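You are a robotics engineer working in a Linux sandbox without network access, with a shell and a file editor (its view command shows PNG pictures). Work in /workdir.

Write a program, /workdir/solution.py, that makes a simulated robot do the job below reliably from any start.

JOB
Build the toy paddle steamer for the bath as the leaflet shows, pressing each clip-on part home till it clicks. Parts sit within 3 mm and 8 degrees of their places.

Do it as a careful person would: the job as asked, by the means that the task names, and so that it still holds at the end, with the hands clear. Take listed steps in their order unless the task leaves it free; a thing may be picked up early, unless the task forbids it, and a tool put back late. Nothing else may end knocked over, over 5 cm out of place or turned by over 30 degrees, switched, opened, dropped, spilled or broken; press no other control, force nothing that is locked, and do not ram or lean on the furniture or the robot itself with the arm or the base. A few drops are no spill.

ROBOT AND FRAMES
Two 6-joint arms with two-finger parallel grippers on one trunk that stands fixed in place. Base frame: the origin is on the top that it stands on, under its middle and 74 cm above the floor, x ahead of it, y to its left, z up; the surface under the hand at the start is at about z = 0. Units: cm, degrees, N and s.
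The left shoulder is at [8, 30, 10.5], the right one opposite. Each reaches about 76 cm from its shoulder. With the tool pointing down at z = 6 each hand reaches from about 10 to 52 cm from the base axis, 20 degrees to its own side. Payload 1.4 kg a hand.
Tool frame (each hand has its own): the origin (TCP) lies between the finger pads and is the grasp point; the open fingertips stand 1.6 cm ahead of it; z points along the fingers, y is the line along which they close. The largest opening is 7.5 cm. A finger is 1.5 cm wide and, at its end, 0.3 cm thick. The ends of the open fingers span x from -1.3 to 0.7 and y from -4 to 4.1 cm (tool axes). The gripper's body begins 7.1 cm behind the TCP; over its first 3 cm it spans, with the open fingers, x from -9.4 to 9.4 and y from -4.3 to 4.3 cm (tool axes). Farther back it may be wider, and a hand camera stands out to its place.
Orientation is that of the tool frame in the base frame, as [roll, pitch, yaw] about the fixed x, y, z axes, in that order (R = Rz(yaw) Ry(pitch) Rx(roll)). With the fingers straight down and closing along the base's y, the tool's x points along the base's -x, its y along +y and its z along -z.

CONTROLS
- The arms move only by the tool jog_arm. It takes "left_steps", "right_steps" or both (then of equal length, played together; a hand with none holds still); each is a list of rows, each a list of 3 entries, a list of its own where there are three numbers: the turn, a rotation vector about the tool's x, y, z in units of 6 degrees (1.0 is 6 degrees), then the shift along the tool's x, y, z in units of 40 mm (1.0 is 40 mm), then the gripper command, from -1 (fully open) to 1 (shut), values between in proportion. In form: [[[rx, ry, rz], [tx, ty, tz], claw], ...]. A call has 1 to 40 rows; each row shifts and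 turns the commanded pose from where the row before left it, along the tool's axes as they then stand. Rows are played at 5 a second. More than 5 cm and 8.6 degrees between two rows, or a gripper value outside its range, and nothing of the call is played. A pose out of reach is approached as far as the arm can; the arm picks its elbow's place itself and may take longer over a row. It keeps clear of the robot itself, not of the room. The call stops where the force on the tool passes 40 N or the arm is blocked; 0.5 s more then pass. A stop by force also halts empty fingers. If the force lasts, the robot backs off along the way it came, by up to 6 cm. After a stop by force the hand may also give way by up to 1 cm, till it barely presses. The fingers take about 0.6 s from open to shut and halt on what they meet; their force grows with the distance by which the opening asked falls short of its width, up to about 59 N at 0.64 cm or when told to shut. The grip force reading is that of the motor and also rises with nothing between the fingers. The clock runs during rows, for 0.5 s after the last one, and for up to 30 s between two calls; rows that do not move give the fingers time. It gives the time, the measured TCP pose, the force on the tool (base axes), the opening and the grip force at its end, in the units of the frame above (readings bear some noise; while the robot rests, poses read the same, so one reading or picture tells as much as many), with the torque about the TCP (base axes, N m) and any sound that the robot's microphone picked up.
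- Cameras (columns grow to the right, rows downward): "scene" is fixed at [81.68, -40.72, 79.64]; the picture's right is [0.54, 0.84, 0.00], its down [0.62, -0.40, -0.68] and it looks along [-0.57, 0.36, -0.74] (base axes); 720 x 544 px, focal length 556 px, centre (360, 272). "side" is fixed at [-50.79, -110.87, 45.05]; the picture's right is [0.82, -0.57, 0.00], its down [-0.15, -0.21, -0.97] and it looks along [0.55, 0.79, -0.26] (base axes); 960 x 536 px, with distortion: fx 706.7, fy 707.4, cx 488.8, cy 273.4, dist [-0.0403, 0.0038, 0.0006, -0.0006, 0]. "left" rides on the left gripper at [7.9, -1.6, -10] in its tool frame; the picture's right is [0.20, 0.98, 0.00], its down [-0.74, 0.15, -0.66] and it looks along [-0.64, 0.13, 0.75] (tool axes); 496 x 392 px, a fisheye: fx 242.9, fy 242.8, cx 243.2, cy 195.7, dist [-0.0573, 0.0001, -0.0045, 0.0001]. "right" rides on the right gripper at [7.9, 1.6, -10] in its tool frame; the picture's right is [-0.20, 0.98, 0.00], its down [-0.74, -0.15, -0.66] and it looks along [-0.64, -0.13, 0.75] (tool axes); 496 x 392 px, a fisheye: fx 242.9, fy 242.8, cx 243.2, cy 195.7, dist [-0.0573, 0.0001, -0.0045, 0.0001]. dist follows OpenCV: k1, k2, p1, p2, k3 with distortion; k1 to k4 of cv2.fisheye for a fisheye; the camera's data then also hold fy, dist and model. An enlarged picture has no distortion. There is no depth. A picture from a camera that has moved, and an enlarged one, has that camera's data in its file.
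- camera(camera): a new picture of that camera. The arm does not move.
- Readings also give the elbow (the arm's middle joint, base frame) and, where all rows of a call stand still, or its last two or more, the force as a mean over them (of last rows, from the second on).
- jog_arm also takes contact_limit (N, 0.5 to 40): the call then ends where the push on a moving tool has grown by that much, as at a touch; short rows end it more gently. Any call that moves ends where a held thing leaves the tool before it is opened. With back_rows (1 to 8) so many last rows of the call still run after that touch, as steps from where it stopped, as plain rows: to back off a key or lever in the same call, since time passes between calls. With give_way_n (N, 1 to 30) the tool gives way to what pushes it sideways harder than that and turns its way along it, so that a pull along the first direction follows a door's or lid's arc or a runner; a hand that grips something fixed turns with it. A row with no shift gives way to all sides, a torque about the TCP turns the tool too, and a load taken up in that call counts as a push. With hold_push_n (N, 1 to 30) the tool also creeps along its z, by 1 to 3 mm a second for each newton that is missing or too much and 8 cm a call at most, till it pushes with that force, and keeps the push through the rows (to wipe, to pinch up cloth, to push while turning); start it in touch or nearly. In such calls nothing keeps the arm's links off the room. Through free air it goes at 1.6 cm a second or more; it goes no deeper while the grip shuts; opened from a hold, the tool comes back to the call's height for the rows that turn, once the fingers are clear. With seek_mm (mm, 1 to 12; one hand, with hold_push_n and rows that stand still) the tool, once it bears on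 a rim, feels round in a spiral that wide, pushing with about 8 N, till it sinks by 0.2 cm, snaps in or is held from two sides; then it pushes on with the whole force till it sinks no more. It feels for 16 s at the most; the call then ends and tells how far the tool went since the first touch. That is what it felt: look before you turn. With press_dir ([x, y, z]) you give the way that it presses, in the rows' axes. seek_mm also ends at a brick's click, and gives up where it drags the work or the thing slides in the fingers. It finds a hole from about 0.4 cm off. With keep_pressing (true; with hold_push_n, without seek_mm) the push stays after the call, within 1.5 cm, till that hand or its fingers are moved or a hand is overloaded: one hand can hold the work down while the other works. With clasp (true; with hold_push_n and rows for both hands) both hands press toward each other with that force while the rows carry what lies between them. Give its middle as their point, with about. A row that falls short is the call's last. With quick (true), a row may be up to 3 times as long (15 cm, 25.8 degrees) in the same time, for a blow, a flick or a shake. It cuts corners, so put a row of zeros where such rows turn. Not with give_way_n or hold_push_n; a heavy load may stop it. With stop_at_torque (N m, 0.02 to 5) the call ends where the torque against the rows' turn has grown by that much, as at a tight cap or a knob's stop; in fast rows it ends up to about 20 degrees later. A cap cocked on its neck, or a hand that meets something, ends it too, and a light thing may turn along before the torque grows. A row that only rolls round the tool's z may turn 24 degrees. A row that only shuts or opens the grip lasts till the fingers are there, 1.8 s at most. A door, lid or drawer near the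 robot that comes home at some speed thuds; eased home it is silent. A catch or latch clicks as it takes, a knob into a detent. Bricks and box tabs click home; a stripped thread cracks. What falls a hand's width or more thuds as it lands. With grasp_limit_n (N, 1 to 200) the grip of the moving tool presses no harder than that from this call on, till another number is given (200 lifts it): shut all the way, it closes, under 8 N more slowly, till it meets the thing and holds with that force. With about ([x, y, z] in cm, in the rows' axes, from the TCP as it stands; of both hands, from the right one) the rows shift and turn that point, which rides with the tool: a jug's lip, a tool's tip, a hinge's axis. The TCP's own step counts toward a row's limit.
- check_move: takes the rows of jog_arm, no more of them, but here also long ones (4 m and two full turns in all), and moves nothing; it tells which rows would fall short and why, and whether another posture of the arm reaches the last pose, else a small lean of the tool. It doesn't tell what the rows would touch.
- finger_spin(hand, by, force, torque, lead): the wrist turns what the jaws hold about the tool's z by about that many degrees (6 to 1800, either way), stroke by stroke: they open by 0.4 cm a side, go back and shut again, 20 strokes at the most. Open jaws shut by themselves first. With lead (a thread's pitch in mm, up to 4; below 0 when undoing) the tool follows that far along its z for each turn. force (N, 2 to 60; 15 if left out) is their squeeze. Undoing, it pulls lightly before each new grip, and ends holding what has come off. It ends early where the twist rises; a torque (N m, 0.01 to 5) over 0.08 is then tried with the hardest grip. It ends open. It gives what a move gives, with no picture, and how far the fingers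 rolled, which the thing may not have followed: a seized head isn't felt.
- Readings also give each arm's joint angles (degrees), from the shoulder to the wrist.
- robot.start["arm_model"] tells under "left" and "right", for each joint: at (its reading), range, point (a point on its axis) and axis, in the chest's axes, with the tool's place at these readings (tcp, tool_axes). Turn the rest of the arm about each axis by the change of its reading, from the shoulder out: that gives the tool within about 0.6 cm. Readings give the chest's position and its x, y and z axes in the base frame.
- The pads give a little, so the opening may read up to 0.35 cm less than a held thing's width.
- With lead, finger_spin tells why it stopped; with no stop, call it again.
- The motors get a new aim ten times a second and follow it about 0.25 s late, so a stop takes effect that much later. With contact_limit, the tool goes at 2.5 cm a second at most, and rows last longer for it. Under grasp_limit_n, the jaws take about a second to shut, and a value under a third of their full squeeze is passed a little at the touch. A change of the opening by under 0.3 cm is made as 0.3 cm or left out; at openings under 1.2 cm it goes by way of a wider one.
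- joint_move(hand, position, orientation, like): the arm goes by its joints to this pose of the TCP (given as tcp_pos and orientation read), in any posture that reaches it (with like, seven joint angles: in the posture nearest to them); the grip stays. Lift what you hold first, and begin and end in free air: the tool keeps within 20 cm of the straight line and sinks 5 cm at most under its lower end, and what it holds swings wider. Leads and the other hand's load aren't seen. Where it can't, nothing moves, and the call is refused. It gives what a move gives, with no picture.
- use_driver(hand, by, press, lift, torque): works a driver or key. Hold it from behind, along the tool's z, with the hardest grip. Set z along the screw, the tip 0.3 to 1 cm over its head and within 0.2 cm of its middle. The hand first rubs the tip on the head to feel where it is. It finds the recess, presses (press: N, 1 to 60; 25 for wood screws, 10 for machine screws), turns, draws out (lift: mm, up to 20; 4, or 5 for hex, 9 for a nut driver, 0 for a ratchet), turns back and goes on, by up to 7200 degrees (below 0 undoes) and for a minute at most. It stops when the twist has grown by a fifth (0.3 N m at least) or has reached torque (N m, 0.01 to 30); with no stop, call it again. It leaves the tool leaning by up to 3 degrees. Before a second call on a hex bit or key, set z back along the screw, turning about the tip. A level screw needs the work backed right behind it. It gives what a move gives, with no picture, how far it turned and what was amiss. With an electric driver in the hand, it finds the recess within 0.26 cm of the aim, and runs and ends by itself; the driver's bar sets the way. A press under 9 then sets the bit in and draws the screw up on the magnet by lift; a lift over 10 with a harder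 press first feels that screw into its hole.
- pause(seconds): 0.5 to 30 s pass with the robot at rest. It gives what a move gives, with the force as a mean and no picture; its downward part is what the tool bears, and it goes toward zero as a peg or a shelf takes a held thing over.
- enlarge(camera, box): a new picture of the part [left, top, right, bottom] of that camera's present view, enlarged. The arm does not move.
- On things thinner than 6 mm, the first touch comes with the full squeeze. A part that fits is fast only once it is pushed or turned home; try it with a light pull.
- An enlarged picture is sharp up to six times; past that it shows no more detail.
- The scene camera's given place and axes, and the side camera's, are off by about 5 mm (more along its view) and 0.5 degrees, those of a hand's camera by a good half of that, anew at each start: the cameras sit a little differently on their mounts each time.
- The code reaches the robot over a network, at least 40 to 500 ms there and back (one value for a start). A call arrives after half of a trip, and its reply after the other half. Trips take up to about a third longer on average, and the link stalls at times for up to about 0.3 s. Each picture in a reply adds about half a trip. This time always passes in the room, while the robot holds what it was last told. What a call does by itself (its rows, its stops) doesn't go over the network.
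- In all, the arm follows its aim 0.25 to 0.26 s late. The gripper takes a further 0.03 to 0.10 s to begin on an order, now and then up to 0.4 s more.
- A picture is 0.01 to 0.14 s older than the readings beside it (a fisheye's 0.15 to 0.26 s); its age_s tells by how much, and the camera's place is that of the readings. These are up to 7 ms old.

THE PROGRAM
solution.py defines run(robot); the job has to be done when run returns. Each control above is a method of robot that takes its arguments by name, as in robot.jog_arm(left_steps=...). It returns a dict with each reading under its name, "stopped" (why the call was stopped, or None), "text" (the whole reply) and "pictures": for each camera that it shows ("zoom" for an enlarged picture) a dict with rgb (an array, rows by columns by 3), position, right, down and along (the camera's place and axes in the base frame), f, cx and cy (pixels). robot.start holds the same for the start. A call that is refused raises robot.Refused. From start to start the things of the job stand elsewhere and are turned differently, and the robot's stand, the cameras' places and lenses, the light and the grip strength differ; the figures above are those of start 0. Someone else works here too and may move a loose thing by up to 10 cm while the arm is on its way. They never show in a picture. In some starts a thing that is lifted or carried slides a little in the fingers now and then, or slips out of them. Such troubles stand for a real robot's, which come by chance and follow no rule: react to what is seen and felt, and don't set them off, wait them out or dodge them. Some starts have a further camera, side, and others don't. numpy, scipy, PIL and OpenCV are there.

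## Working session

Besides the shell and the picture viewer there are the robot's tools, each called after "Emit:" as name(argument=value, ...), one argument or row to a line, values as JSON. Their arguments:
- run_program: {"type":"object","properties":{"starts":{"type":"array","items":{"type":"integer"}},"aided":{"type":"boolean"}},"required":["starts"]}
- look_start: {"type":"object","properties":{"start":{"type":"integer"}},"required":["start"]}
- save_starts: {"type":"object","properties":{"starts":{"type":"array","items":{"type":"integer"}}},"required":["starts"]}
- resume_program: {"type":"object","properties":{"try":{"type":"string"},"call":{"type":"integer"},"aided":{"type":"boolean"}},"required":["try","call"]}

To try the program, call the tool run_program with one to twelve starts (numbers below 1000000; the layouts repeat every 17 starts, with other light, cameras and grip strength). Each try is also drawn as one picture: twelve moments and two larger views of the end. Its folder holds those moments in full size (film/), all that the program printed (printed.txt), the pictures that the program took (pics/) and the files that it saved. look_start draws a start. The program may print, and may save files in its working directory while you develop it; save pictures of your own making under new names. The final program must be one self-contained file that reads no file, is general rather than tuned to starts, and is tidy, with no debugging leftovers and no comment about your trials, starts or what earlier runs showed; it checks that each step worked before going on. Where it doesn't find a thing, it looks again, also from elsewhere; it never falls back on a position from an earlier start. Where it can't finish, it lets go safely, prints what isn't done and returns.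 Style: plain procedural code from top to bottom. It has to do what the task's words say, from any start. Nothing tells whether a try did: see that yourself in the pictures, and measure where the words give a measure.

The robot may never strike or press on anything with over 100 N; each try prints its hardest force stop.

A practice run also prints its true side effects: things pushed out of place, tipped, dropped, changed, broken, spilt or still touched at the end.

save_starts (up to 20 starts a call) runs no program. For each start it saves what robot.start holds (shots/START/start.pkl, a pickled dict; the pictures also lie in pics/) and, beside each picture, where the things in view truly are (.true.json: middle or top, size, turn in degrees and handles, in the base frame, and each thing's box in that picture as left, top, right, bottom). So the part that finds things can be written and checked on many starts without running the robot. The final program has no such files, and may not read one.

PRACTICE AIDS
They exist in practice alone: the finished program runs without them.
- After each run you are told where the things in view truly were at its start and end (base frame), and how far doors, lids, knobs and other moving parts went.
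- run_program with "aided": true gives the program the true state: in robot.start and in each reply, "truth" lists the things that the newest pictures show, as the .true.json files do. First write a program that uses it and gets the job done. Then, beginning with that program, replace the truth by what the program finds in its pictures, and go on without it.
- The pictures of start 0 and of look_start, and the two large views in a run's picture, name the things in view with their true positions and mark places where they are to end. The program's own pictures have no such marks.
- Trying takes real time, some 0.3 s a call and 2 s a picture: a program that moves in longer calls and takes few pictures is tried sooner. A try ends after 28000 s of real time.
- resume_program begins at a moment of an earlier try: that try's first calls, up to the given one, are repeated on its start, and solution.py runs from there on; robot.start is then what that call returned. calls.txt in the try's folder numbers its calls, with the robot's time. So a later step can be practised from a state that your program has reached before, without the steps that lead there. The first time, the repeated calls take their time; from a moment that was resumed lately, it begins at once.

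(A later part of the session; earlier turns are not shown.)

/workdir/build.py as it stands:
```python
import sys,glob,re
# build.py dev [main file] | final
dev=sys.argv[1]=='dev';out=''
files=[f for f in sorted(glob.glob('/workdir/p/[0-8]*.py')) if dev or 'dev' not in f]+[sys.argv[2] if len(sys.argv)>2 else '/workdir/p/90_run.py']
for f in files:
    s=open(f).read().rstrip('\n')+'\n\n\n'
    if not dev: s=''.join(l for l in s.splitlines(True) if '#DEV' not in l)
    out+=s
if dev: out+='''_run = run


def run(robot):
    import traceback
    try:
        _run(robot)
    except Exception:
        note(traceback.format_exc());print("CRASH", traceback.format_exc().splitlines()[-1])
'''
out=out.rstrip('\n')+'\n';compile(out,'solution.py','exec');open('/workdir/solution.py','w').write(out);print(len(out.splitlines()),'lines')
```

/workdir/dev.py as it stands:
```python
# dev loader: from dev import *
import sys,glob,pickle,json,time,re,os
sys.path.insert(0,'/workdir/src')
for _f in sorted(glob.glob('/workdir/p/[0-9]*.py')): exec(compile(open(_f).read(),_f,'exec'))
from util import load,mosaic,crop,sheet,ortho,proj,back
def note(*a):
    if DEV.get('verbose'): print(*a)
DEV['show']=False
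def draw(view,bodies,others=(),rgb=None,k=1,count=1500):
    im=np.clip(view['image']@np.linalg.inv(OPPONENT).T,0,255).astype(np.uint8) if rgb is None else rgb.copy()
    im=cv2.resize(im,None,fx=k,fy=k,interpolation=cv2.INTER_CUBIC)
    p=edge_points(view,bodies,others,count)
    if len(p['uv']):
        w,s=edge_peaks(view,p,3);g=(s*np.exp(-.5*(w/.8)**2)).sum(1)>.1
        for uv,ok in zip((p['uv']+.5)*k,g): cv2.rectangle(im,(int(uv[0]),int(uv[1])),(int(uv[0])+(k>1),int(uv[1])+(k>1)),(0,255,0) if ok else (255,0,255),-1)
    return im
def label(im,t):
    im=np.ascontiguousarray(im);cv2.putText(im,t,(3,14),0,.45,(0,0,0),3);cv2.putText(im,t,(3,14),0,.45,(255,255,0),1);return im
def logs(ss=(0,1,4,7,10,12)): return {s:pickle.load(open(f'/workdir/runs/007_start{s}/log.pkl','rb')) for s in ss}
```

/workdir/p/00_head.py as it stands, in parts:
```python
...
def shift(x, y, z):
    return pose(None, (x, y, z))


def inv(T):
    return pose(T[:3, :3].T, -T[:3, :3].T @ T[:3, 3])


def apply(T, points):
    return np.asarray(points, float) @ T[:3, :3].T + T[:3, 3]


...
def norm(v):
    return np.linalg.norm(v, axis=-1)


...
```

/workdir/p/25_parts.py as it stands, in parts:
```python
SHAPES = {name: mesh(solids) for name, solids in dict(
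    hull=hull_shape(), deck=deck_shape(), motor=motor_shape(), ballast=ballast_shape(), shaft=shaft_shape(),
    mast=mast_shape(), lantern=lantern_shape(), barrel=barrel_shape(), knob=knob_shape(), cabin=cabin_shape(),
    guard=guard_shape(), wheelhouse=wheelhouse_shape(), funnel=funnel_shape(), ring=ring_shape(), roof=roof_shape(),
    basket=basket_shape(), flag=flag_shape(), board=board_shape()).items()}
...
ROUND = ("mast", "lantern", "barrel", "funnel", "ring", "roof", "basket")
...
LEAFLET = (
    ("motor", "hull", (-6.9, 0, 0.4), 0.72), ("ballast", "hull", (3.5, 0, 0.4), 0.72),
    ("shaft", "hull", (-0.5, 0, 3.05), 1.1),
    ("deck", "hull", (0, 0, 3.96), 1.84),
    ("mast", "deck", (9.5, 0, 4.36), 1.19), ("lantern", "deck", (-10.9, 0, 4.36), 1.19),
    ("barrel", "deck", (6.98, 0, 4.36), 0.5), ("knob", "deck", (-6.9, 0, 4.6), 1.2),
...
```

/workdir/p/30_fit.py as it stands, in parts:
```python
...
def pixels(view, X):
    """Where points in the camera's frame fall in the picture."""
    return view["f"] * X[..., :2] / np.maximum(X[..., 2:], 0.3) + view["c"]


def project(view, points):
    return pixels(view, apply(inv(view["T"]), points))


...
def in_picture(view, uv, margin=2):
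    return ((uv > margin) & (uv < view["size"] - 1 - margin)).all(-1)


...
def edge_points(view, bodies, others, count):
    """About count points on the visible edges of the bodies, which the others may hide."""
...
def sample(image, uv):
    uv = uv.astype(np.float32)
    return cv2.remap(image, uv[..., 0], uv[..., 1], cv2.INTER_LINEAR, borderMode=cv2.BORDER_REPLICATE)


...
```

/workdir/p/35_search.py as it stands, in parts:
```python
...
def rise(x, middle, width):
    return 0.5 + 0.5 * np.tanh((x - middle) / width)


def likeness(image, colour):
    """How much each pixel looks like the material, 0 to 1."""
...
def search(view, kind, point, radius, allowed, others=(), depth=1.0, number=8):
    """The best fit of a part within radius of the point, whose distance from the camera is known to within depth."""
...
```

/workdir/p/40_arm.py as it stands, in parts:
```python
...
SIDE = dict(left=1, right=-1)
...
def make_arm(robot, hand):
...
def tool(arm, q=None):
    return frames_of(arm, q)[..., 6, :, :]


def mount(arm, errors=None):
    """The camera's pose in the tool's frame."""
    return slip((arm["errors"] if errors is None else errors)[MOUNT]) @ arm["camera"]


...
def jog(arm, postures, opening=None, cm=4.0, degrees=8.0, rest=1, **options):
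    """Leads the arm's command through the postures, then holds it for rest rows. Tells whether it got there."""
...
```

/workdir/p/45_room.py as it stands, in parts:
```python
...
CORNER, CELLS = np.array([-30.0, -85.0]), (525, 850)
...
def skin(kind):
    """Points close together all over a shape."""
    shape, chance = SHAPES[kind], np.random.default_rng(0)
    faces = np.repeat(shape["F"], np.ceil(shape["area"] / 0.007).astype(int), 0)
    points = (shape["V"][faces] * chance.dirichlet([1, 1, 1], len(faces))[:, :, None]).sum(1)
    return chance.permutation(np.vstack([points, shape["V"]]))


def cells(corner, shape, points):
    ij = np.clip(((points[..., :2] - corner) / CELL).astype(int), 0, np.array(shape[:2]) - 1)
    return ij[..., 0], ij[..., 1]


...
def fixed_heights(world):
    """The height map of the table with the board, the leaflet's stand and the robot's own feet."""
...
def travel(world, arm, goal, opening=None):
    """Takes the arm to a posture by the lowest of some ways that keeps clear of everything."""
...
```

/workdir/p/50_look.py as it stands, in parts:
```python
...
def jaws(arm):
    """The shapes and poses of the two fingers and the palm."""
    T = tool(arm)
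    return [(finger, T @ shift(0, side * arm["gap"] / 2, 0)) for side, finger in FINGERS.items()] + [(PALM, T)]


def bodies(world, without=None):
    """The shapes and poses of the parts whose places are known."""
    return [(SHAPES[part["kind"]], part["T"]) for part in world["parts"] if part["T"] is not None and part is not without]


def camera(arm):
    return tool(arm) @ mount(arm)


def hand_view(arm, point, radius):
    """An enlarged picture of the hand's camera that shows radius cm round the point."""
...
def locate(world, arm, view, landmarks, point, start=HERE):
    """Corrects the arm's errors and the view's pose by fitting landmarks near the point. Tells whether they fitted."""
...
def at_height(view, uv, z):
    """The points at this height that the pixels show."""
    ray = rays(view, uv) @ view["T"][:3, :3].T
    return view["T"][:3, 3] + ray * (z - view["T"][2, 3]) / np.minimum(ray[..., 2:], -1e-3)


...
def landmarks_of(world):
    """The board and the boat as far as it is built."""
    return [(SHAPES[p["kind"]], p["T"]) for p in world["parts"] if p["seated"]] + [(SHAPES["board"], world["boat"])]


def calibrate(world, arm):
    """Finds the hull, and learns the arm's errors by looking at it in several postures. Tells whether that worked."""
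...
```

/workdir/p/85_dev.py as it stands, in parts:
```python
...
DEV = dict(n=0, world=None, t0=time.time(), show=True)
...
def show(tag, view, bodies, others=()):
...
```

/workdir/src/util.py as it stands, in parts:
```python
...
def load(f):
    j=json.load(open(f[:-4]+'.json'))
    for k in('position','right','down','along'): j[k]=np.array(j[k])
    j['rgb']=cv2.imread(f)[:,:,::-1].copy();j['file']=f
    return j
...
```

```bash
cd /workdir; cat > p/55_survey.py <<'E'
# ---------------------------------------------------------------- finding the loose parts

# The colour by which each part is noticed, and the least area of it in cm2; large parts come first.
MARKS = dict(deck=("tan", 40), shaft=("red", 6), cabin=("white", 12), guard=("yellow", 3), motor=("green", 3),
             funnel=("red", 2), roof=("red", 3), wheelhouse=("teal", 2.5), ring=("orange", 1.2), knob=("yellow", 1),
             flag=("purple", 0.8), barrel=("brown", 0.8), lantern=("black", 1), basket=("black", 1.5),
             mast=("white", 1.5), ballast=("steel", 2))
CHART_SCALE = 5
CHART = np.moveaxis(np.mgrid[-2:62:1 / CHART_SCALE, -66:56:1 / CHART_SCALE, 1.5:2][..., 0], 0, -1)
GOOD_SCORE = 0.42


def likely(kind, thorough=False):
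    """A test of which turns a resting part may have."""
    def test(R):
        up = R[:, 2]
        if kind == "shaft":
            return np.abs(up[:, 1]) < 0.4
        if thorough or kind in ROUND:
            return np.ones(len(R), bool)
        lying = dict(guard=[1], knob=[1], flag=[1], wheelhouse=[0, 1], ballast=[0]).get(kind, [])
        return (up[:, 2] > 0.85) | (np.abs(up[:, lying]) > 0.85).any(1)
    return test


def grounded(world, kind, T, eye):
    """T, moved along the line of sight to where the part would rest on the table or board. Also gives the misfit."""
    points = apply(T, np.vstack([SHAPES[kind]["V"], skin(kind)[:1500]]))
    ground = cv2.erode(world["ground"], np.ones((3, 3), np.uint8))
    gap = (points[:, 2] - ground[cells(CORNER, CELLS, points)]).min()
    sight = 0.008 * (points.mean(0) - eye)
    note("   ground", kind, "gap %.2f" % gap, "depth error %.2f%%" % (0.8 * gap / sight[2]))  #DEV
    if abs(gap) > 0.35 + 3 * abs(sight[2]):
        return T, abs(gap)
    return shift(*(-gap * sight[2] * sight / (sight[2] ** 2 + 0.07 ** 2))) @ T, 0.0


def outline(view, shape, T):
    """The convex outline of a body in the picture."""
    X = apply(inv(view["T"]) @ T, shape["V"])
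    return cv2.convexHull(np.clip(pixels(view, X), -3000, 3000).astype(np.int32)) if X[:, 2].max() > 1 else None


def chart(world, arm, view):
    """The view laid flat on the table, and which of its pixels differ from the top and belong to nothing known."""
    free = np.ones(view["size"][::-1], np.uint8)
    for shape, T in bodies(world) + jaws(arm):
        corners = outline(view, shape, T)
        if corners is not None:
            cv2.fillConvexPoly(free, corners, 0)
    board = edge_points(view, [(SHAPES["board"], world["boat"])], (), 3000)["uv"].astype(int)
    rim = np.zeros_like(free)
    rim[board[:, 1], board[:, 0]] = 1
    free = cv2.erode(free, np.ones((5, 5), np.uint8)) * (1 - cv2.dilate(rim, np.ones((3, 3), np.uint8)))
    uv = project(view, CHART)
    inside = in_picture(view, uv) & (norm(CHART - view["T"][:3, 3]) < 2.3 * view["T"][2, 3])
    low = cv2.dilate(world["ground"], np.ones((7, 7), np.uint8))[cells(CORNER, CELLS, CHART)] < 1.9
    flat = sample(view["image"], uv)
    top = cv2.medianBlur(np.clip(flat * (0.5, 1, 1) + (0, 128, 128), 0, 255).astype(np.uint8), 61)
    top = (top.astype(np.float32) - np.float32([0, 128, 128])) * np.float32([2, 1, 1])
    apart = rise(norm(flat - top) / (top[..., 0] + 30), 0.16, 0.04)
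    return flat, apart, (sample(free, uv) > 0) & inside & low


def identify(world, arm, kinds, point, reach, thorough=False):
    """Takes a closer look at a point. Gives the kind of part that fits best there, with its fit; or nothing."""
    view = hand_view(arm, point, max(SHAPES[kind]["radius"] for kind in kinds) * 1.15 + reach + 0.5)
    others, found = jaws(arm) + bodies(world), []
    for kind in kinds:
        result = search(view, kind, point, reach + 0.35 * SHAPES[kind]["radius"], likely(kind, thorough), others, 1.5)
        if result["points"] > 50:
            result["seen"] = result["T"]  #DEV
            result["T"], misfit = grounded(world, kind, result["T"], view["T"][:3, 3])
            found.append((result["score"] / (1 + 0.3 * misfit), kind, result))
    score, kind, result = max(found, key=lambda f: f[0], default=(0, None, None))
    note("identify", point, [(k, "%.2f" % s) for s, k, _ in found])  #DEV
    if kind: show("%s_%.2f" % (kind, score), view, [(SHAPES[kind], result["seen"])], others)  #DEV
    return (kind, dict(result, score=score)) if score > GOOD_SCORE else None


def missing(world):
    return [part for part in world["parts"] if part["T"] is None]


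def scan(world, arm, thorough=False):
    """Looks for the missing parts in all that the hand's camera sees from where it is."""
    middle = apply(camera(arm), [0, -4, 30])
    view = hand_view(arm, middle, 60)
    locate(world, arm, view, landmarks_of(world), at_height(view, view["size"] * (0.5, 0.3), 1))
    tried = {colour: np.zeros(CHART.shape[:2], bool) for colour, _ in MARKS.values()}
    flat, apart, free = chart(world, arm, view)
    for kind, (colour, least) in MARKS.items():
        radius = SHAPES[kind]["radius"]
        for _ in range(3):
            if not any(part["kind"] == kind for part in missing(world)):
                break
            patch = likeness(flat, colour) * (free & ~tried[colour]) * (1 if kind == "deck" else apart)
            sigma = 0.55 * radius * CHART_SCALE
            area = cv2.GaussianBlur(patch.astype(np.float32), (0, 0), sigma) * 2 * np.pi * (0.55 * radius) ** 2
            point = CHART[np.unravel_index(area.argmax(), area.shape)]
            if area.max() < 0.6 * least:
                break
            note("candidate", kind, "area %.1f" % area.max())  #DEV
            kinds = {part["kind"] for part in missing(world) if MARKS[part["kind"]][0] == colour
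                     and SHAPES[part["kind"]]["radius"] <= radius + 0.7}
            found = identify(world, arm, sorted(kinds), point, 0.8 + 0.15 * radius, thorough)
            if found:
                next(part for part in missing(world) if part["kind"] == found[0])["T"] = found[1]["T"]
                flat, apart, free = chart(world, arm, view)
            else:
                tried[colour] |= norm(CHART - point) < min(radius, 2.0)


# Postures of the left arm for looking over the table; the right arm's are their mirror images.
LOOKOUTS = np.array([(-45, 8, -8, 80, 0, 0), (-5, 8, -8, 80, 0, 0), (25, -5, 5, 82, 0, 0), (-15, -25, 25, 84, 0, 0),
                     (-65, -25, 25, 84, 0, 0)])
MORE_LOOKOUTS = np.array([(-30, 15, -10, 70, 0, 70), (0, 15, -10, 70, 0, 70), (10, 15, -10, 70, 0, -70),
                          (-25, 15, -10, 70, 0, -70), (-55, 0, 5, 75, 0, -70), (-85, -15, 20, 84, 0, 0),
                          (40, -25, 25, 84, 0, 0)])
PARK = np.array([80, -25, 30, 65, 0, 0])


def own_side(arm, q):
    return q * np.array([SIDE[arm["hand"]], 1, 1, 1, SIDE[arm["hand"]], SIDE[arm["hand"]]])


def make_way(world, arm):
    """Parks the other arm."""
    for other in world["arms"].values():
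        if other is not arm and np.abs(other["aim"] - own_side(other, PARK)).max() > 5:
            travel(world, other, own_side(other, PARK))


def survey(world, arm, lookouts, thorough=False):
    """Looks for the missing parts from one lookout after another."""
    for q in lookouts:
        if missing(world):
            make_way(world, arm)
            travel(world, arm, own_side(arm, q), 0)
            scan(world, arm, thorough)


def set_up(robot, world):
    """Learns where the hands, the boat and the parts are. Tells whether the hands and the boat are known."""
    world.update(robot=robot, arms={hand: make_arm(robot, hand) for hand in SIDE}, parts=[], boat=None)
    left, right = world["arms"].values()
    jog(right, [np.array([0, 0, 5, 70, 0, 0]), own_side(right, PARK)])
    jog(left, [np.array([0, 0, 5, 70, 0, 0])])
    if not calibrate(world, left):
        return False
    world["parts"] += [dict(kind=step[0], T=None, seated=False, failed={}) for step in LEAFLET]
    survey(world, left, LOOKOUTS)
    make_way(world, right)
    if not calibrate(world, right):
        return False
    world["ground"] = fixed_heights(world)
    survey(world, right, LOOKOUTS)
    for arm in (right, left):
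        survey(world, arm, MORE_LOOKOUTS)
    return True


E
cat > x/e3.py <<'E'
def run(robot):
    world = DEV["world"] = dict(arms={"left": dict(reply=robot.start)})
    ok = set_up(robot, world)
    note("done", ok, [p["kind"] for p in missing(world)])
    print("missing", [p["kind"] for p in missing(world)])
    for a in world["arms"].values(): a["robot"] = None
    world["robot"] = None
    pickle.dump(world, open("world.pkl", "wb"))
E
cat > t12.py <<'E'
from dev import *
st=pickle.load(open('shots/4/start.pkl','rb'))
class R: start=st
arm=make_arm(R,'left')
for q in list(LOOKOUTS)+list(MORE_LOOKOUTS)+[np.array([-b, s, 5 - s / 2, 66, 0, r]) for b,s,r in((45, 5, 0), (30, 0, 30), (55, 10, -30), (40, -20, 60))]:
    T=tool(arm,q);C=T@mount(arm);print(q,T[:3,3],C[:3,3],'hit',C[:3,3]-C[:3,2]*C[2,3]/C[2,2])
print(CHART.shape)
E
python t12.py; python build.py dev x/e3.py
```

```text
[-45   8  -8  80   0   0] [27.22  8.78 18.21] [19.38 14.4  26.75] hit [46.3  -4.51 -0.  ]
[-5  8 -8 80  0  0] [35.9  27.38 18.21] [26.28 26.65 26.75] hit [59.06 29.47 -0.  ]
[25 -5  5 82  0  0] [27.01 39.8  18.39] [19.32 34.48 27.26] hit [44.87 52.51  0.  ]
[-15 -25  25  84   0   0] [19.02 26.51 16.07] [10.02 27.3  25.25] hit [36.96 25.19  0.  ]
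[-65 -25  25  84   0   0] [11.7  17.78 16.07] [ 6.51 25.19 25.25] hit [22.22  3.19  0.  ]
[-30  15 -10  70   0  70] [41.43 14.32 16.24] [39.13 23.59 24.88] hit [46.09 -5.55  0.  ]
[  0  15 -10  70   0  70] [44.53 34.13 16.24] [37.89 41.01 24.88] hit [58.49 19.26  0.  ]
[ 10  15 -10  70   0 -70] [44.66 32.62 16.24] [42.31 24.13 25.65] hit [48.47 49.26 -0.  ]
[-25  15 -10  70   0 -70] [39.17  9.97 16.24] [32.38  4.36 25.65] hit [51.84 21.42 -0.  ]
[-55   0   5  75   0 -70] [19.6   3.36 16.82] [11.39  1.22 26.51] hit [35.52  8.14  0.  ]
[-85 -15  20  84   0   0] [ 7.4  13.94 15.74] [ 5.14 21.84 25.66] hit [11.71 -0.34  0.  ]
[ 40 -25  25  84   0   0] [16.33 38.66 16.07] [10.52 31.74 25.25] hit [27.7  52.61  0.  ]
[-45.    5.    2.5  66.    0.    0. ] [28.61  7.39 15.26] [20.13 13.65 22.67] hit [48.74 -7.03  0.  ]
[-30.   0.   5.  66.   0.  30.] [34.08 16.33 16.78] [26.29 23.81 23.81] hit [55.27 -4.02  0.  ]
[-55.  10.   0.  66.   0. -30.] [23.62  0.99 13.92] [14.51  4.75 22.22] hit [41.17 -5.69  0.  ]
[-40. -20.  15.  66.   0.  60.] [28.81 15.83 21.34] [25.41 26.59 27.57] hit [ 41.3  -26.16   0.  ]
(320, 610, 3)
1617 lines
```

```bash
cd /workdir && ls -la . p x && wc -l p/*.py && cat build.py
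```

```text
.:
total 192
drwxr-xr-x 10 agent agent  4096 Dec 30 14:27 .
drwxr-xr-x 22 root  root   4096 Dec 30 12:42 ..
-rw-r--r--  1 agent agent   732 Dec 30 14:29 build.py
-rw-r--r--  1 agent agent  1126 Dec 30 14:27 dev.py
drwxr-xr-x  2 agent agent  4096 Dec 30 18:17 p
drwxr-xr-x  2 agent agent  4096 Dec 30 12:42 pics
-rw-r--r--  1 agent agent   630 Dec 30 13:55 rep.py
drwxr-xr-x 25 agent agent  4096 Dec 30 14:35 runs
-rw-r--r--  1 agent agent  4917 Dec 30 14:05 shapefit.py
drwxr-xr-x 19 agent agent  4096 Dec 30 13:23 shots
-rw-r--r--  1 agent agent 77884 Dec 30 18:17 solution.py
drwxr-xr-x  3 agent agent  4096 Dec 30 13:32 src
drwxr-xr-x  3 agent agent  4096 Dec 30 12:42 start0
-rw-r--r--  1 agent agent   660 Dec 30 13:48 t1.py
-rw-r--r--  1 agent agent  1463 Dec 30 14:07 t10.py
-rw-r--r--  1 agent agent  1400 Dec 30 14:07 t11.py
-rw-r--r--  1 agent agent   373 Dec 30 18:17 t12.py
-rw-r--r--  1 agent agent  1866 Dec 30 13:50 t2.py
-rw-r--r--  1 agent agent   444 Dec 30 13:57 t3.py
-rw-r--r--  1 agent agent  1514 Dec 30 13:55 t4.py
-rw-r--r--  1 agent agent  1239 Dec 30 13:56 t5.py
-rw-r--r--  1 agent agent   465 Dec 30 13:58 t6.py
-rw-r--r--  1 agent agent   662 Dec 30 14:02 t7.py
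-rw-r--r--  1 agent agent  2676 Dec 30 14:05 t8.py
-rw-r--r--  1 agent agent  1146 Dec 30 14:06 t9.py
drwxr-xr-x  2 agent agent  4096 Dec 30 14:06 v
drwxr-xr-x  2 agent agent  4096 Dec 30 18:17 x

p:
total 104
drwxr-xr-x  2 agent agent  4096 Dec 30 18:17 .
drwxr-xr-x 10 agent agent  4096 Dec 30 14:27 ..
-rw-r--r--  1 agent agent  2370 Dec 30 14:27 00_head.py
-rw-r--r--  1 agent agent  4264 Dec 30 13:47 10_mesh.py
-rw-r--r--  1 agent agent  7758 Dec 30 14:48 20_shapes.py
-rw-r--r--  1 agent agent  1744 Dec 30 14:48 25_parts.py
-rw-r--r--  1 agent agent 10263 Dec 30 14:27 30_fit.py
-rw-r--r--  1 agent agent 10357 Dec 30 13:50 35_search.py
-rw-r--r--  1 agent agent  6435 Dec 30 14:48 40_arm.py
-rw-r--r--  1 agent agent  7892 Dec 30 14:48 45_room.py
-rw-r--r--  1 agent agent  7724 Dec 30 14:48 50_look.py
-rw-r--r--  1 agent agent  8154 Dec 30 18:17 55_survey.py
-rw-r--r--  1 agent agent  9221 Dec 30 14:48 60_grasp.py
-rw-r--r--  1 agent agent  1143 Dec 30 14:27 85_dev.py

x:
total 20
drwxr-xr-x  2 agent agent 4096 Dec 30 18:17 .
drwxr-xr-x 10 agent agent 4096 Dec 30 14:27 ..
-rw-r--r--  1 agent agent 3420 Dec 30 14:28 e1.py
-rw-r--r--  1 agent agent  764 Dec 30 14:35 e2.py
-rw-r--r--  1 agent agent  363 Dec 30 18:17 e3.py
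   94 p/00_head.py
  107 p/10_mesh.py
  157 p/20_shapes.py
   29 p/25_parts.py
  202 p/30_fit.py
  200 p/35_search.py
  143 p/40_arm.py
  161 p/45_room.py
  146 p/50_look.py
  162 p/55_survey.py
  169 p/60_grasp.py
   28 p/85_dev.py
 1598 total
import sys,glob,re
# build.py dev [main file] | final
dev=sys.argv[1]=='dev';out=''
files=[f for f in sorted(glob.glob('/workdir/p/[0-8]*.py')) if dev or 'dev' not in f]+[sys.argv[2] if len(sys.argv)>2 else '/workdir/p/90_run.py']
for f in files:
    s=open(f).read().rstrip('\n')+'\n\n\n'
    if not dev: s=''.join(l for l in s.splitlines(True) if '#DEV' not in l)
    out+=s
if dev: out+='''_run = run


def run(robot):
    import traceback
    try:
        _run(robot)
    except Exception:
        note(traceback.format_exc());print("CRASH", traceback.format_exc().splitlines()[-1])
'''
out=out.rstrip('\n')+'\n';compile(out,'solution.py','exec');open('/workdir/solution.py','w').write(out);print(len(out.splitlines()),'lines')
```

```bash
cd /workdir && cat p/00_head.py p/10_mesh.py p/20_shapes.py p/25_parts.py
```

```text
"""Builds the toy paddle steamer with two arms, guided by models of its parts that are fitted to camera pictures.

Lengths are in cm and angles in degrees. A pose is a 4x4 matrix. The boat's frame has x toward the bow and z up.
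"""
import os
from functools import cache

for _name in ("OPENBLAS_NUM_THREADS", "OMP_NUM_THREADS"):
    os.environ.setdefault(_name, "1")

import cv2
import numpy as np
from scipy.spatial import ConvexHull, cKDTree
from scipy.spatial.transform import Rotation

cv2.setNumThreads(1)


# ---------------------------------------------------------------- poses

def rx(a):
    c, s = np.cos(np.radians(a)), np.sin(np.radians(a))
    return np.array([[1, 0, 0], [0, c, -s], [0, s, c]])


def ry(a):
    c, s = np.cos(np.radians(a)), np.sin(np.radians(a))
    return np.array([[c, 0, s], [0, 1, 0], [-s, 0, c]])


def rz(a):
    c, s = np.cos(np.radians(a)), np.sin(np.radians(a))
    return np.array([[c, -s, 0], [s, c, 0], [0, 0, 1]])


def pose(R=None, p=(0, 0, 0)):
    T = np.eye(4)
    if R is not None:
        T[:3, :3] = R
    T[:3, 3] = p
    return T


def shift(x, y, z):
    return pose(None, (x, y, z))


def inv(T):
    return pose(T[:3, :3].T, -T[:3, :3].T @ T[:3, 3])


def apply(T, points):
    return np.asarray(points, float) @ T[:3, :3].T + T[:3, 3]


def rot(vector):
    return Rotation.from_rotvec(vector).as_matrix()


def rotvec(R):
    return Rotation.from_matrix(R).as_rotvec()


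def angle(R):
    return np.degrees(np.arccos(np.clip((np.trace(R[:3, :3]) - 1) / 2, -1, 1)))


def norm(v):
    return np.linalg.norm(v, axis=-1)


def unit(v):
    return np.asarray(v, float) / np.maximum(norm(v), 1e-12)[..., None]


def turn_between(a, b):
    """The smallest rotation that takes direction a to direction b."""
    axis = np.cross(a, b)
    if norm(axis) < 1e-9:
        return np.eye(3) if np.dot(a, b) > 0 else rot(np.pi * unit(np.cross(a, [0.6, 0.7, 0.4])))
    return rot(unit(axis) * np.arctan2(norm(axis), np.dot(a, b)))


def nudge(T, d, pivot):
    """T turned by the rotation vector d[:3] about the point pivot, and shifted by d[3:]."""
    R = rot(d[:3])
    return pose(R, pivot - R @ pivot + d[3:]) @ T


def difference(T, T0, local):
    """The turn and the shift of the body's point local that lead from T0 to T."""
    return np.r_[rotvec(T[:3, :3] @ T0[:3, :3].T), apply(T, local) - apply(T0, local)]


# ---------------------------------------------------------------- meshes

COLOURS = ("none", "blue", "green", "steel", "white", "red", "tan", "black", "cream", "brown", "yellow", "teal",
           "orange", "purple", "glass", "wood", "mat", "hand")


def lathe(profile, colours, n=28):
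    """A solid of revolution; the profile (radius, height) runs up its outside."""
    a = np.arange(n) * 2 * np.pi / n
    colours = [colours] * len(profile) if isinstance(colours, str) else colours
    V, rings, F, C = [], [], [], []
    for k, (r, z) in enumerate(profile):
        if k and profile[k] == profile[0]:
            rings.append(rings[0])
        elif r == 0:
            rings.append([len(V)] * n)
            V.append((0, 0, z))
        else:
            rings.append(list(range(len(V), len(V) + n)))
            V.extend(zip(1.004 * r * np.cos(a), 1.004 * r * np.sin(a), [z] * n))
    for low, high, colour in zip(rings, rings[1:], colours):
        for i in range(n):
            for f in ((low[i - 1], low[i], high[i]), (low[i - 1], high[i], high[i - 1])):
                if len(set(f)) == 3:
                    F.append(f)
                    C.append(COLOURS.index(colour))
    return np.array(V, float), np.array(F), np.array(C)


def convex(points, colour):
    V = np.array(points, float)
    hull = ConvexHull(V)
    F = hull.simplices.copy()
    flipped = (np.cross(V[F[:, 1]] - V[F[:, 0]], V[F[:, 2]] - V[F[:, 0]]) * hull.equations[:, :3]).sum(1) < 0
    F[flipped] = F[flipped, ::-1]
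    return V, F, np.full(len(F), COLOURS.index(colour))


def prism(outline, z0, z1, colour):
    return convex([(x, y, z) for z in (z0, z1) for x, y in outline], colour)


def slab(outline, y0, y1, colour):
    return convex([(x, y, z) for y in (y0, y1) for x, z in outline], colour)


def box(x0, x1, y0, y1, z0, z1, colour, bevel=0):
    corners = [(x + i * bevel * u, y + j * bevel * v, z + k * bevel * w)
               for x, i in ((x0, 1), (x1, -1)) for y, j in ((y0, 1), (y1, -1)) for z, k in ((z0, 1), (z1, -1))
               for u, v, w in (((0, 1, 1), (1, 0, 1), (1, 1, 0)) if bevel else ((0, 0, 0),))]
    return convex(corners, colour)


def pin(x, y, r, z0, z1, colour, chamfer=0.08):
    return put(lathe([(0, z0), (r, z0), (r, z1 - chamfer), (r - chamfer, z1), (0, z1)], colour, 20), shift(x, y, 0))


def patch(outline, colour):
    """A flat mark that faces up; its outline runs counter-clockwise."""
    n = len(outline)
    return (np.array([(x, y, 0.003) for x, y in outline]), np.array([(0, i, i + 1) for i in range(1, n - 1)]),
            np.full(n - 2, COLOURS.index(colour)))


def spot(r, colour):
    return patch([(r * np.cos(a), r * np.sin(a)) for a in np.arange(20) * np.pi / 10], colour)


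def oblong(w, h, colour):
    return patch([(-w / 2, -h / 2), (w / 2, -h / 2), (w / 2, h / 2), (-w / 2, h / 2)], colour)


def put(solid, T):
    return apply(T, solid[0]), solid[1], solid[2]


def twice(*solids):
    """The solids and their copies turned half round z."""
    return [put(s, pose(rz(a))) for s in solids for a in (0, 180)]


def mirrored(*solids):
    """The solids and their mirror images across y = 0."""
    return list(solids) + [(V * [1, -1, 1], F[:, ::-1], C) for V, F, C in solids]


def mesh(solids):
    """Joins solids and lists their edges, each with the faces on its two sides."""
    starts = np.cumsum([0] + [len(s[0]) for s in solids])
    V = np.vstack([s[0] for s in solids])
    F = np.vstack([s[1] + k for s, k in zip(solids, starts)])
    C = np.concatenate([s[2] for s in solids])
    cross = np.cross(V[F[:, 1]] - V[F[:, 0]], V[F[:, 2]] - V[F[:, 0]])
    N = unit(cross)
    sides = {}
    for k, (a, b, c) in enumerate(F.tolist()):
        for edge in ((a, b), (b, c), (c, a)):
            sides.setdefault((min(edge), max(edge)), []).append(k)
    E, EF = np.array(list(sides)), np.array([(f[0], f[-1]) for f in sides.values()])
    bend = (N[EF[:, 0]] * N[EF[:, 1]]).sum(1)
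    sharp = (bend < 0.94) | (C[EF[:, 0]] != C[EF[:, 1]]) | (EF[:, 0] == EF[:, 1])
    keep = sharp | (bend < 0.9999)
    middle = (V.min(0) + V.max(0)) / 2
    return dict(V=V, F=F, C=C, N=N, area=norm(cross) / 2, E=E[keep], EF=EF[keep], sharp=sharp[keep],
                middle=middle, radius=norm(V - middle).max())


# ---------------------------------------------------------------- the shapes, each with its foot at z = 0

STERN = [(-12.8, 0), (-12.51, 2.19), (-11.3, 3.71), (-9.53, 4.3)]
BOW = [(13.09, 0), (11.5, 1.89), (9.0, 3.49), (6.11, 4.3)]


def both_sides(outline):
    return outline + [(x, -y) for x, y in outline if y]


def socket(x, a, b):
    ends, sides = box(a, a + 0.22, -b - 0.22, b + 0.22, 0.4, 1.12, "blue"), box(-a, a, b, b + 0.22, 0.4, 1.12, "blue")
    return [put(s, shift(x, 0, 0)) for s in twice(ends, sides)]


def hull_shape():
    top, aft, fore, beam, inner, slot, half = 3.96, STERN[-1][0], BOW[-1][0], 4.31, 3.9, -0.5, 0.36
    solids = [prism(both_sides(end), 0, top, "blue") for end in (STERN, BOW)]
    solids += [box(aft, fore, -inner, inner, 0, 0.4, "blue")]
    solids += mirrored(box(slot - half, slot + half, inner, beam, 0, 2.75, "blue"), *[
        slab([(end, 0), (slot + s * half, 0), (slot + s * half, top - 0.35), (slot + s * 0.55, top), (end, top)],
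             inner, beam, "blue") for end, s in ((aft, -1), (fore, 1))])
    solids += [pin(x, 0, 0.29, top, top + 1.59, "blue") for x in (-10.9, 9.5)]
    return solids + socket(-6.9, 1.755, 1.555) + socket(3.5, 1.45, 1.45)


def deck_shape():
    top = 0.4
    solids = [prism(both_sides(STERN + BOW), 0, top, "tan")]
    for x in (-4.4, 3.4):
        solids += mirrored(box(x - 0.79, x + 0.79, 4.2, 6.59, 0.04, top, "tan"),
                           pin(x, 5.5, 0.245, top, top + 0.69, "tan", 0.06))
    block = [(0.4 + i * (4.18 - u), j * (1.965 - v)) for i in (1, -1) for j in (1, -1)
             for u, v in ((0, 0.3), (0.03, 0.17), (0.1, 0.08), (0.18, 0.03), (0.3, 0))]
    solids += [prism(block, top, 1.56, "tan"),
               put(lathe([(1.17, top), (1.17, 0.9), (1.0, 0.9), (1.0, top)], "tan"), shift(6.98, 0, 0))]
    return solids + [put(spot(r, "none"), shift(x, 0, top)) for x, r in ((-10.9, 0.34), (-6.9, 0.43), (9.5, 0.34))]


def motor_shape():
    return [box(-1.6, 1.6, -1.4, 1.4, 0, 3.2, "green", 0.09), pin(0, 0, 0.25, 3.2, 5.4, "steel", 0.12)]


def ballast_shape():
    return [box(-1.29, 1.29, -1.29, 1.29, 0, 2.385, "steel")]


def shaft_shape():
    """The paddle shaft lies along y, with its axis at z = 0."""
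    r, half, axle, inside, outside = 0.85, 3.74, 0.3, 4.8, 6.19
    tube = lathe([(axle, -inside), (axle, -half), (r - 0.08, -half), (r, 0.08 - half), (r, half - 0.08),
                  (r - 0.08, half), (axle, half), (axle, inside)], "white")
    disc = lathe([(0, inside), (0.4, inside), (0.4, 5.29), (1.9, 5.29), (1.9, 5.7), (0.4, 5.7), (0.4, outside),
                  (0, outside)], "red", 24)
    blades = [put(box(-2.59, 2.59, inside, outside, -0.1, 0.1, "red"), pose(ry(a))) for a in range(0, 180, 30)]
    return [put(tube, pose(rx(-90)))] + mirrored(put(disc, pose(rx(-90))), *blades)


def mast_shape():
    return [lathe([(0, 1.5), (0.3, 1.5), (0.3, 0), (0.745, 0), (0.745, 1.99), (0.595, 2.45), (0.595, 5.5), (0.345, 5.5),
                   (0.345, 9.11), (0.265, 9.19), (0, 9.19)], "white")]


def lantern_shape():
    return [lathe([(0, 1.4), (0.32, 1.4), (0.32, 0), (0.685, 0), (0.685, 2.08), (0.785, 2.08), (0.785, 3.2),
                   (0.89, 3.2), (0.18, 3.9), (0, 3.9)], ["black"] * 4 + ["cream"] * 2 + ["black"] * 3)]


def barrel_shape():
    half = [(0, 0), (0.76, 0), (0.83, 0.31), (0.85, 0.6), (0.85, 0.79)]
    return [lathe(half + [(r, 2.585 - z) for r, z in half[::-1]],
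                  ["brown"] * 3 + ["black", "brown", "black"] + ["brown"] * 3)]


def knob_shape():
    neck, top, corner = 1.38, 2.8, 0.42
    blade = [(i * (1.4 - corner + corner * np.cos(a)), z + j * corner * (np.sin(a) - 1))
             for i in (1, -1) for z, j in ((neck, -1), (top, 1)) for a in np.radians(np.arange(0, 91, 18))]
    return [lathe([(0, 1.2), (0.36, 1.2), (0.36, 0), (0.6, 0), (0.6, neck), (0, neck)], "yellow"),
            slab(blade, -0.275, 0.275, "yellow")]


def cabin_shape():
    a, b, top = 4.65, 2.45, 2.98
    return ([box(-a, a, -b, b, 0, top, "white"), box(2.26, 3.94, -1.23, 1.23, top, top + 0.7, "white", 0.04),
             put(oblong(2 * a - 0.8, 2 * b - 0.8, "none"), pose(rx(180)))]
            + [pin(x, 0, 0.6, top, 4.0, "white", 0.1) for x in (-3.3, -0.3)]
            + twice(*[put(spot(0.43, "glass"), pose(rx(90), (1.7 * k, -b - 0.03, 1.99))) for k in range(-2, 3)]))


def guard_shape():
    arch = [(2.78, 0), (3.0, 0.17), (2.26, 1.16), (1.21, 1.81), (0, 2.04)]
    eye = lathe([(0.29, 0), (0.75, 0), (0.75, 0.78), (0.29, 0.78), (0.29, 0)], "yellow")
    return [slab(arch + [(-x, z) for x, z in arch[:-1]], -1.15, 1.15, "yellow"),
            put(oblong(5.3, 1.9, "none"), pose(rx(180))),
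            lathe([(0.9, 1.6), (0.9, 2.08), (0, 2.08)], "yellow"), pin(0, 0, 0.44, 2.08, 2.98, "yellow")
            ] + twice(put(eye, shift(3.9, 0, 0)), box(2.5, 3.4, -0.45, 0.45, 0, 0.57, "yellow"))


def wheelhouse_shape():
    a, b, top = 1.29, 1.69, 2.38
    return ([box(-a, a, -b, b, 0, top, "teal"), pin(0, 0, 0.395, top, 2.99, "teal"),
             put(oblong(1.8, 2.6, "none"), pose(rx(180)))]
            + twice(put(oblong(1.6, 0.81, "glass"), pose(rx(90), (0, -b - 0.01, 1.59))),
                    put(oblong(2.4, 0.81, "glass"), pose(rz(90) @ rx(90), (a + 0.01, 0, 1.59)))))


def funnel_shape():
    return [lathe([(0.7, 0), (1.0, 0), (1.0, 3.6), (1.045, 3.6), (1.045, 4.6), (0.635, 4.6), (0.635, 3.6),
                   (0.635, 0.07), (0.7, 0)], ["red"] * 2 + ["black"] * 4 + ["red"] * 2)]


def ring_shape():
    return [lathe([(0.675, 0), (1.117, 0), (1.297, 0.196), (1.297, 0.589), (1.117, 0.785), (0.675, 0.785),
                   (0.52, 0.63), (0.52, 0.155), (0.675, 0)], "orange")]


def roof_shape():
    return [lathe([(0, 0.7), (0.45, 0.7), (0.45, 0), (1.79, 0), (1.79, 0.79), (1.07, 1.18), (0.45, 1.43), (0, 1.5)],
                  "red", 32)]


def basket_shape():
    return [lathe([(0.41, 0), (1.045, 0), (1.045, 0.49), (1.14, 0.49), (1.14, 1.495), (0.84, 1.495), (0.84, 0.49),
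                   (0.41, 0.49), (0.41, 0)], "black")]


def flag_shape():
    r = 0.695
    return [lathe([(0, 1.2), (0.4, 1.2), (0.4, 0.08), (0.46, 0), (r, 0), (r, 1.12), (r, 1.18), (r, 1.9), (0.565, 2.0),
                   (0, 2.0)], ["purple"] * 5 + ["none"] + ["purple"] * 3),
            slab([(-0.6, 0.5), (-0.6, 1.9), (-2.99, 1.18)], -0.04, 0.04, "purple")]


def board_shape():
    """The board with its cradle, rails and pegs, in the boat's frame."""
    solids = [box(-39.44, 38.45, -20.97, 8.93, -0.9, 0, "wood"), put(oblong(76.42, 28.43, "mat"), shift(-0.5, -6.02, 0))]
    solids += mirrored(*[box(x - 0.78, x + 0.78, 4.39, 5.2, 0, 1.36, "wood") for x in (-8.0, 4.7)])
    solids += [box(x - 0.4, x + 0.4, -1.19, 1.19, 0, 1.36, "wood") for x in (-13.28, 13.58)]
    solids += [box(x - 0.28, x + 0.28, -5.6, 7.55, 0, 0.38, "wood") for x in (-22.8, -19.2)]
    solids += [box(x - 0.4, x + 0.4, -16.35, -11.4, 0, 0.8, "wood") for x in (-8.3, 6.7)]
    pegs = ((-29, -17, 0.4, 0.48), (-35, -17, 0.4, 0.48), (-22, -16, 0.3, 0.48), (-27, -9.5, 0.3, 0.78),
            (-35, -9.5, 0.25, 0.78), (-35, -2, 0.2, 0.78), (25, -3, 0.5, 0.78), (19.5, -3, 0.5, 0.78),
            (33, -10, 0.25, 0.78))
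    return solids + [pin(x, y, r, 0, high, "wood") for x, y, r, high in pegs]


# A finger in the tool's frame, with its pad at y = 0: z, then its back and front in x and its inside and outside in y.
FINGER = np.array([(1.33, -0.7, 0.61, 0, 0.24), (-1.6, -3.03, 0.76, 0.05, 0.655), (-5.9, -6.9, 1.0, 0.32, 2.3),
                   (-6.6, -9.4, 1.0, 0.37, 2.3)])


def finger_shape():
    rings = [[(x, y, z) for x in (back, front) for y in (inner, outer)] for z, back, front, inner, outer in FINGER]
    return [convex(a + b, "hand") for a, b in zip(rings, rings[1:])]


SHAPES = {name: mesh(solids) for name, solids in dict(
    hull=hull_shape(), deck=deck_shape(), motor=motor_shape(), ballast=ballast_shape(), shaft=shaft_shape(),
    mast=mast_shape(), lantern=lantern_shape(), barrel=barrel_shape(), knob=knob_shape(), cabin=cabin_shape(),
    guard=guard_shape(), wheelhouse=wheelhouse_shape(), funnel=funnel_shape(), ring=ring_shape(), roof=roof_shape(),
    basket=basket_shape(), flag=flag_shape(), board=board_shape()).items()}
FINGERS = {1: mesh(finger_shape()), -1: mesh(mirrored(*finger_shape())[3:])}
PALM = mesh([box(-9.6, 2.0, -4.4, 4.4, -9, -5.9, "hand")])
ROUND = ("mast", "lantern", "barrel", "funnel", "ring", "roof", "basket")
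HERE = np.eye(4)
UP = np.array([0, 0, 1.0])
BOARD_TOP = 0.9

# The leaflet's steps in their order: the part, what takes it, its seat in the boat's frame,
# and how far above the seat it comes free.
LEAFLET = (
    ("motor", "hull", (-6.9, 0, 0.4), 0.72), ("ballast", "hull", (3.5, 0, 0.4), 0.72),
    ("shaft", "hull", (-0.5, 0, 3.05), 1.1),
    ("deck", "hull", (0, 0, 3.96), 1.84),
    ("mast", "deck", (9.5, 0, 4.36), 1.19), ("lantern", "deck", (-10.9, 0, 4.36), 1.19),
    ("barrel", "deck", (6.98, 0, 4.36), 0.5), ("knob", "deck", (-6.9, 0, 4.6), 1.2),
    ("cabin", "deck", (0.4, 0, 4.36), 1.16),
    ("guard", "deck", (-0.5, 5.5, 4.36), 0.69), ("guard", "deck", (-0.5, -5.5, 4.36), 0.69),
    ("wheelhouse", "cabin", (3.5, 0, 7.34), 0.7),
    ("funnel", "cabin", (0.1, 0, 7.34), 1.02), ("funnel", "cabin", (-2.9, 0, 7.34), 1.02),
    ("ring", "guard", (-0.5, 5.5, 6.44), 0.9), ("ring", "guard", (-0.5, -5.5, 6.44), 0.9),
    ("roof", "wheelhouse", (3.5, 0, 9.72), 0.61),
    ("basket", "mast", (9.5, 0, 9.86), 3.69), ("flag", "mast", (9.5, 0, 12.35), 1.2))
```

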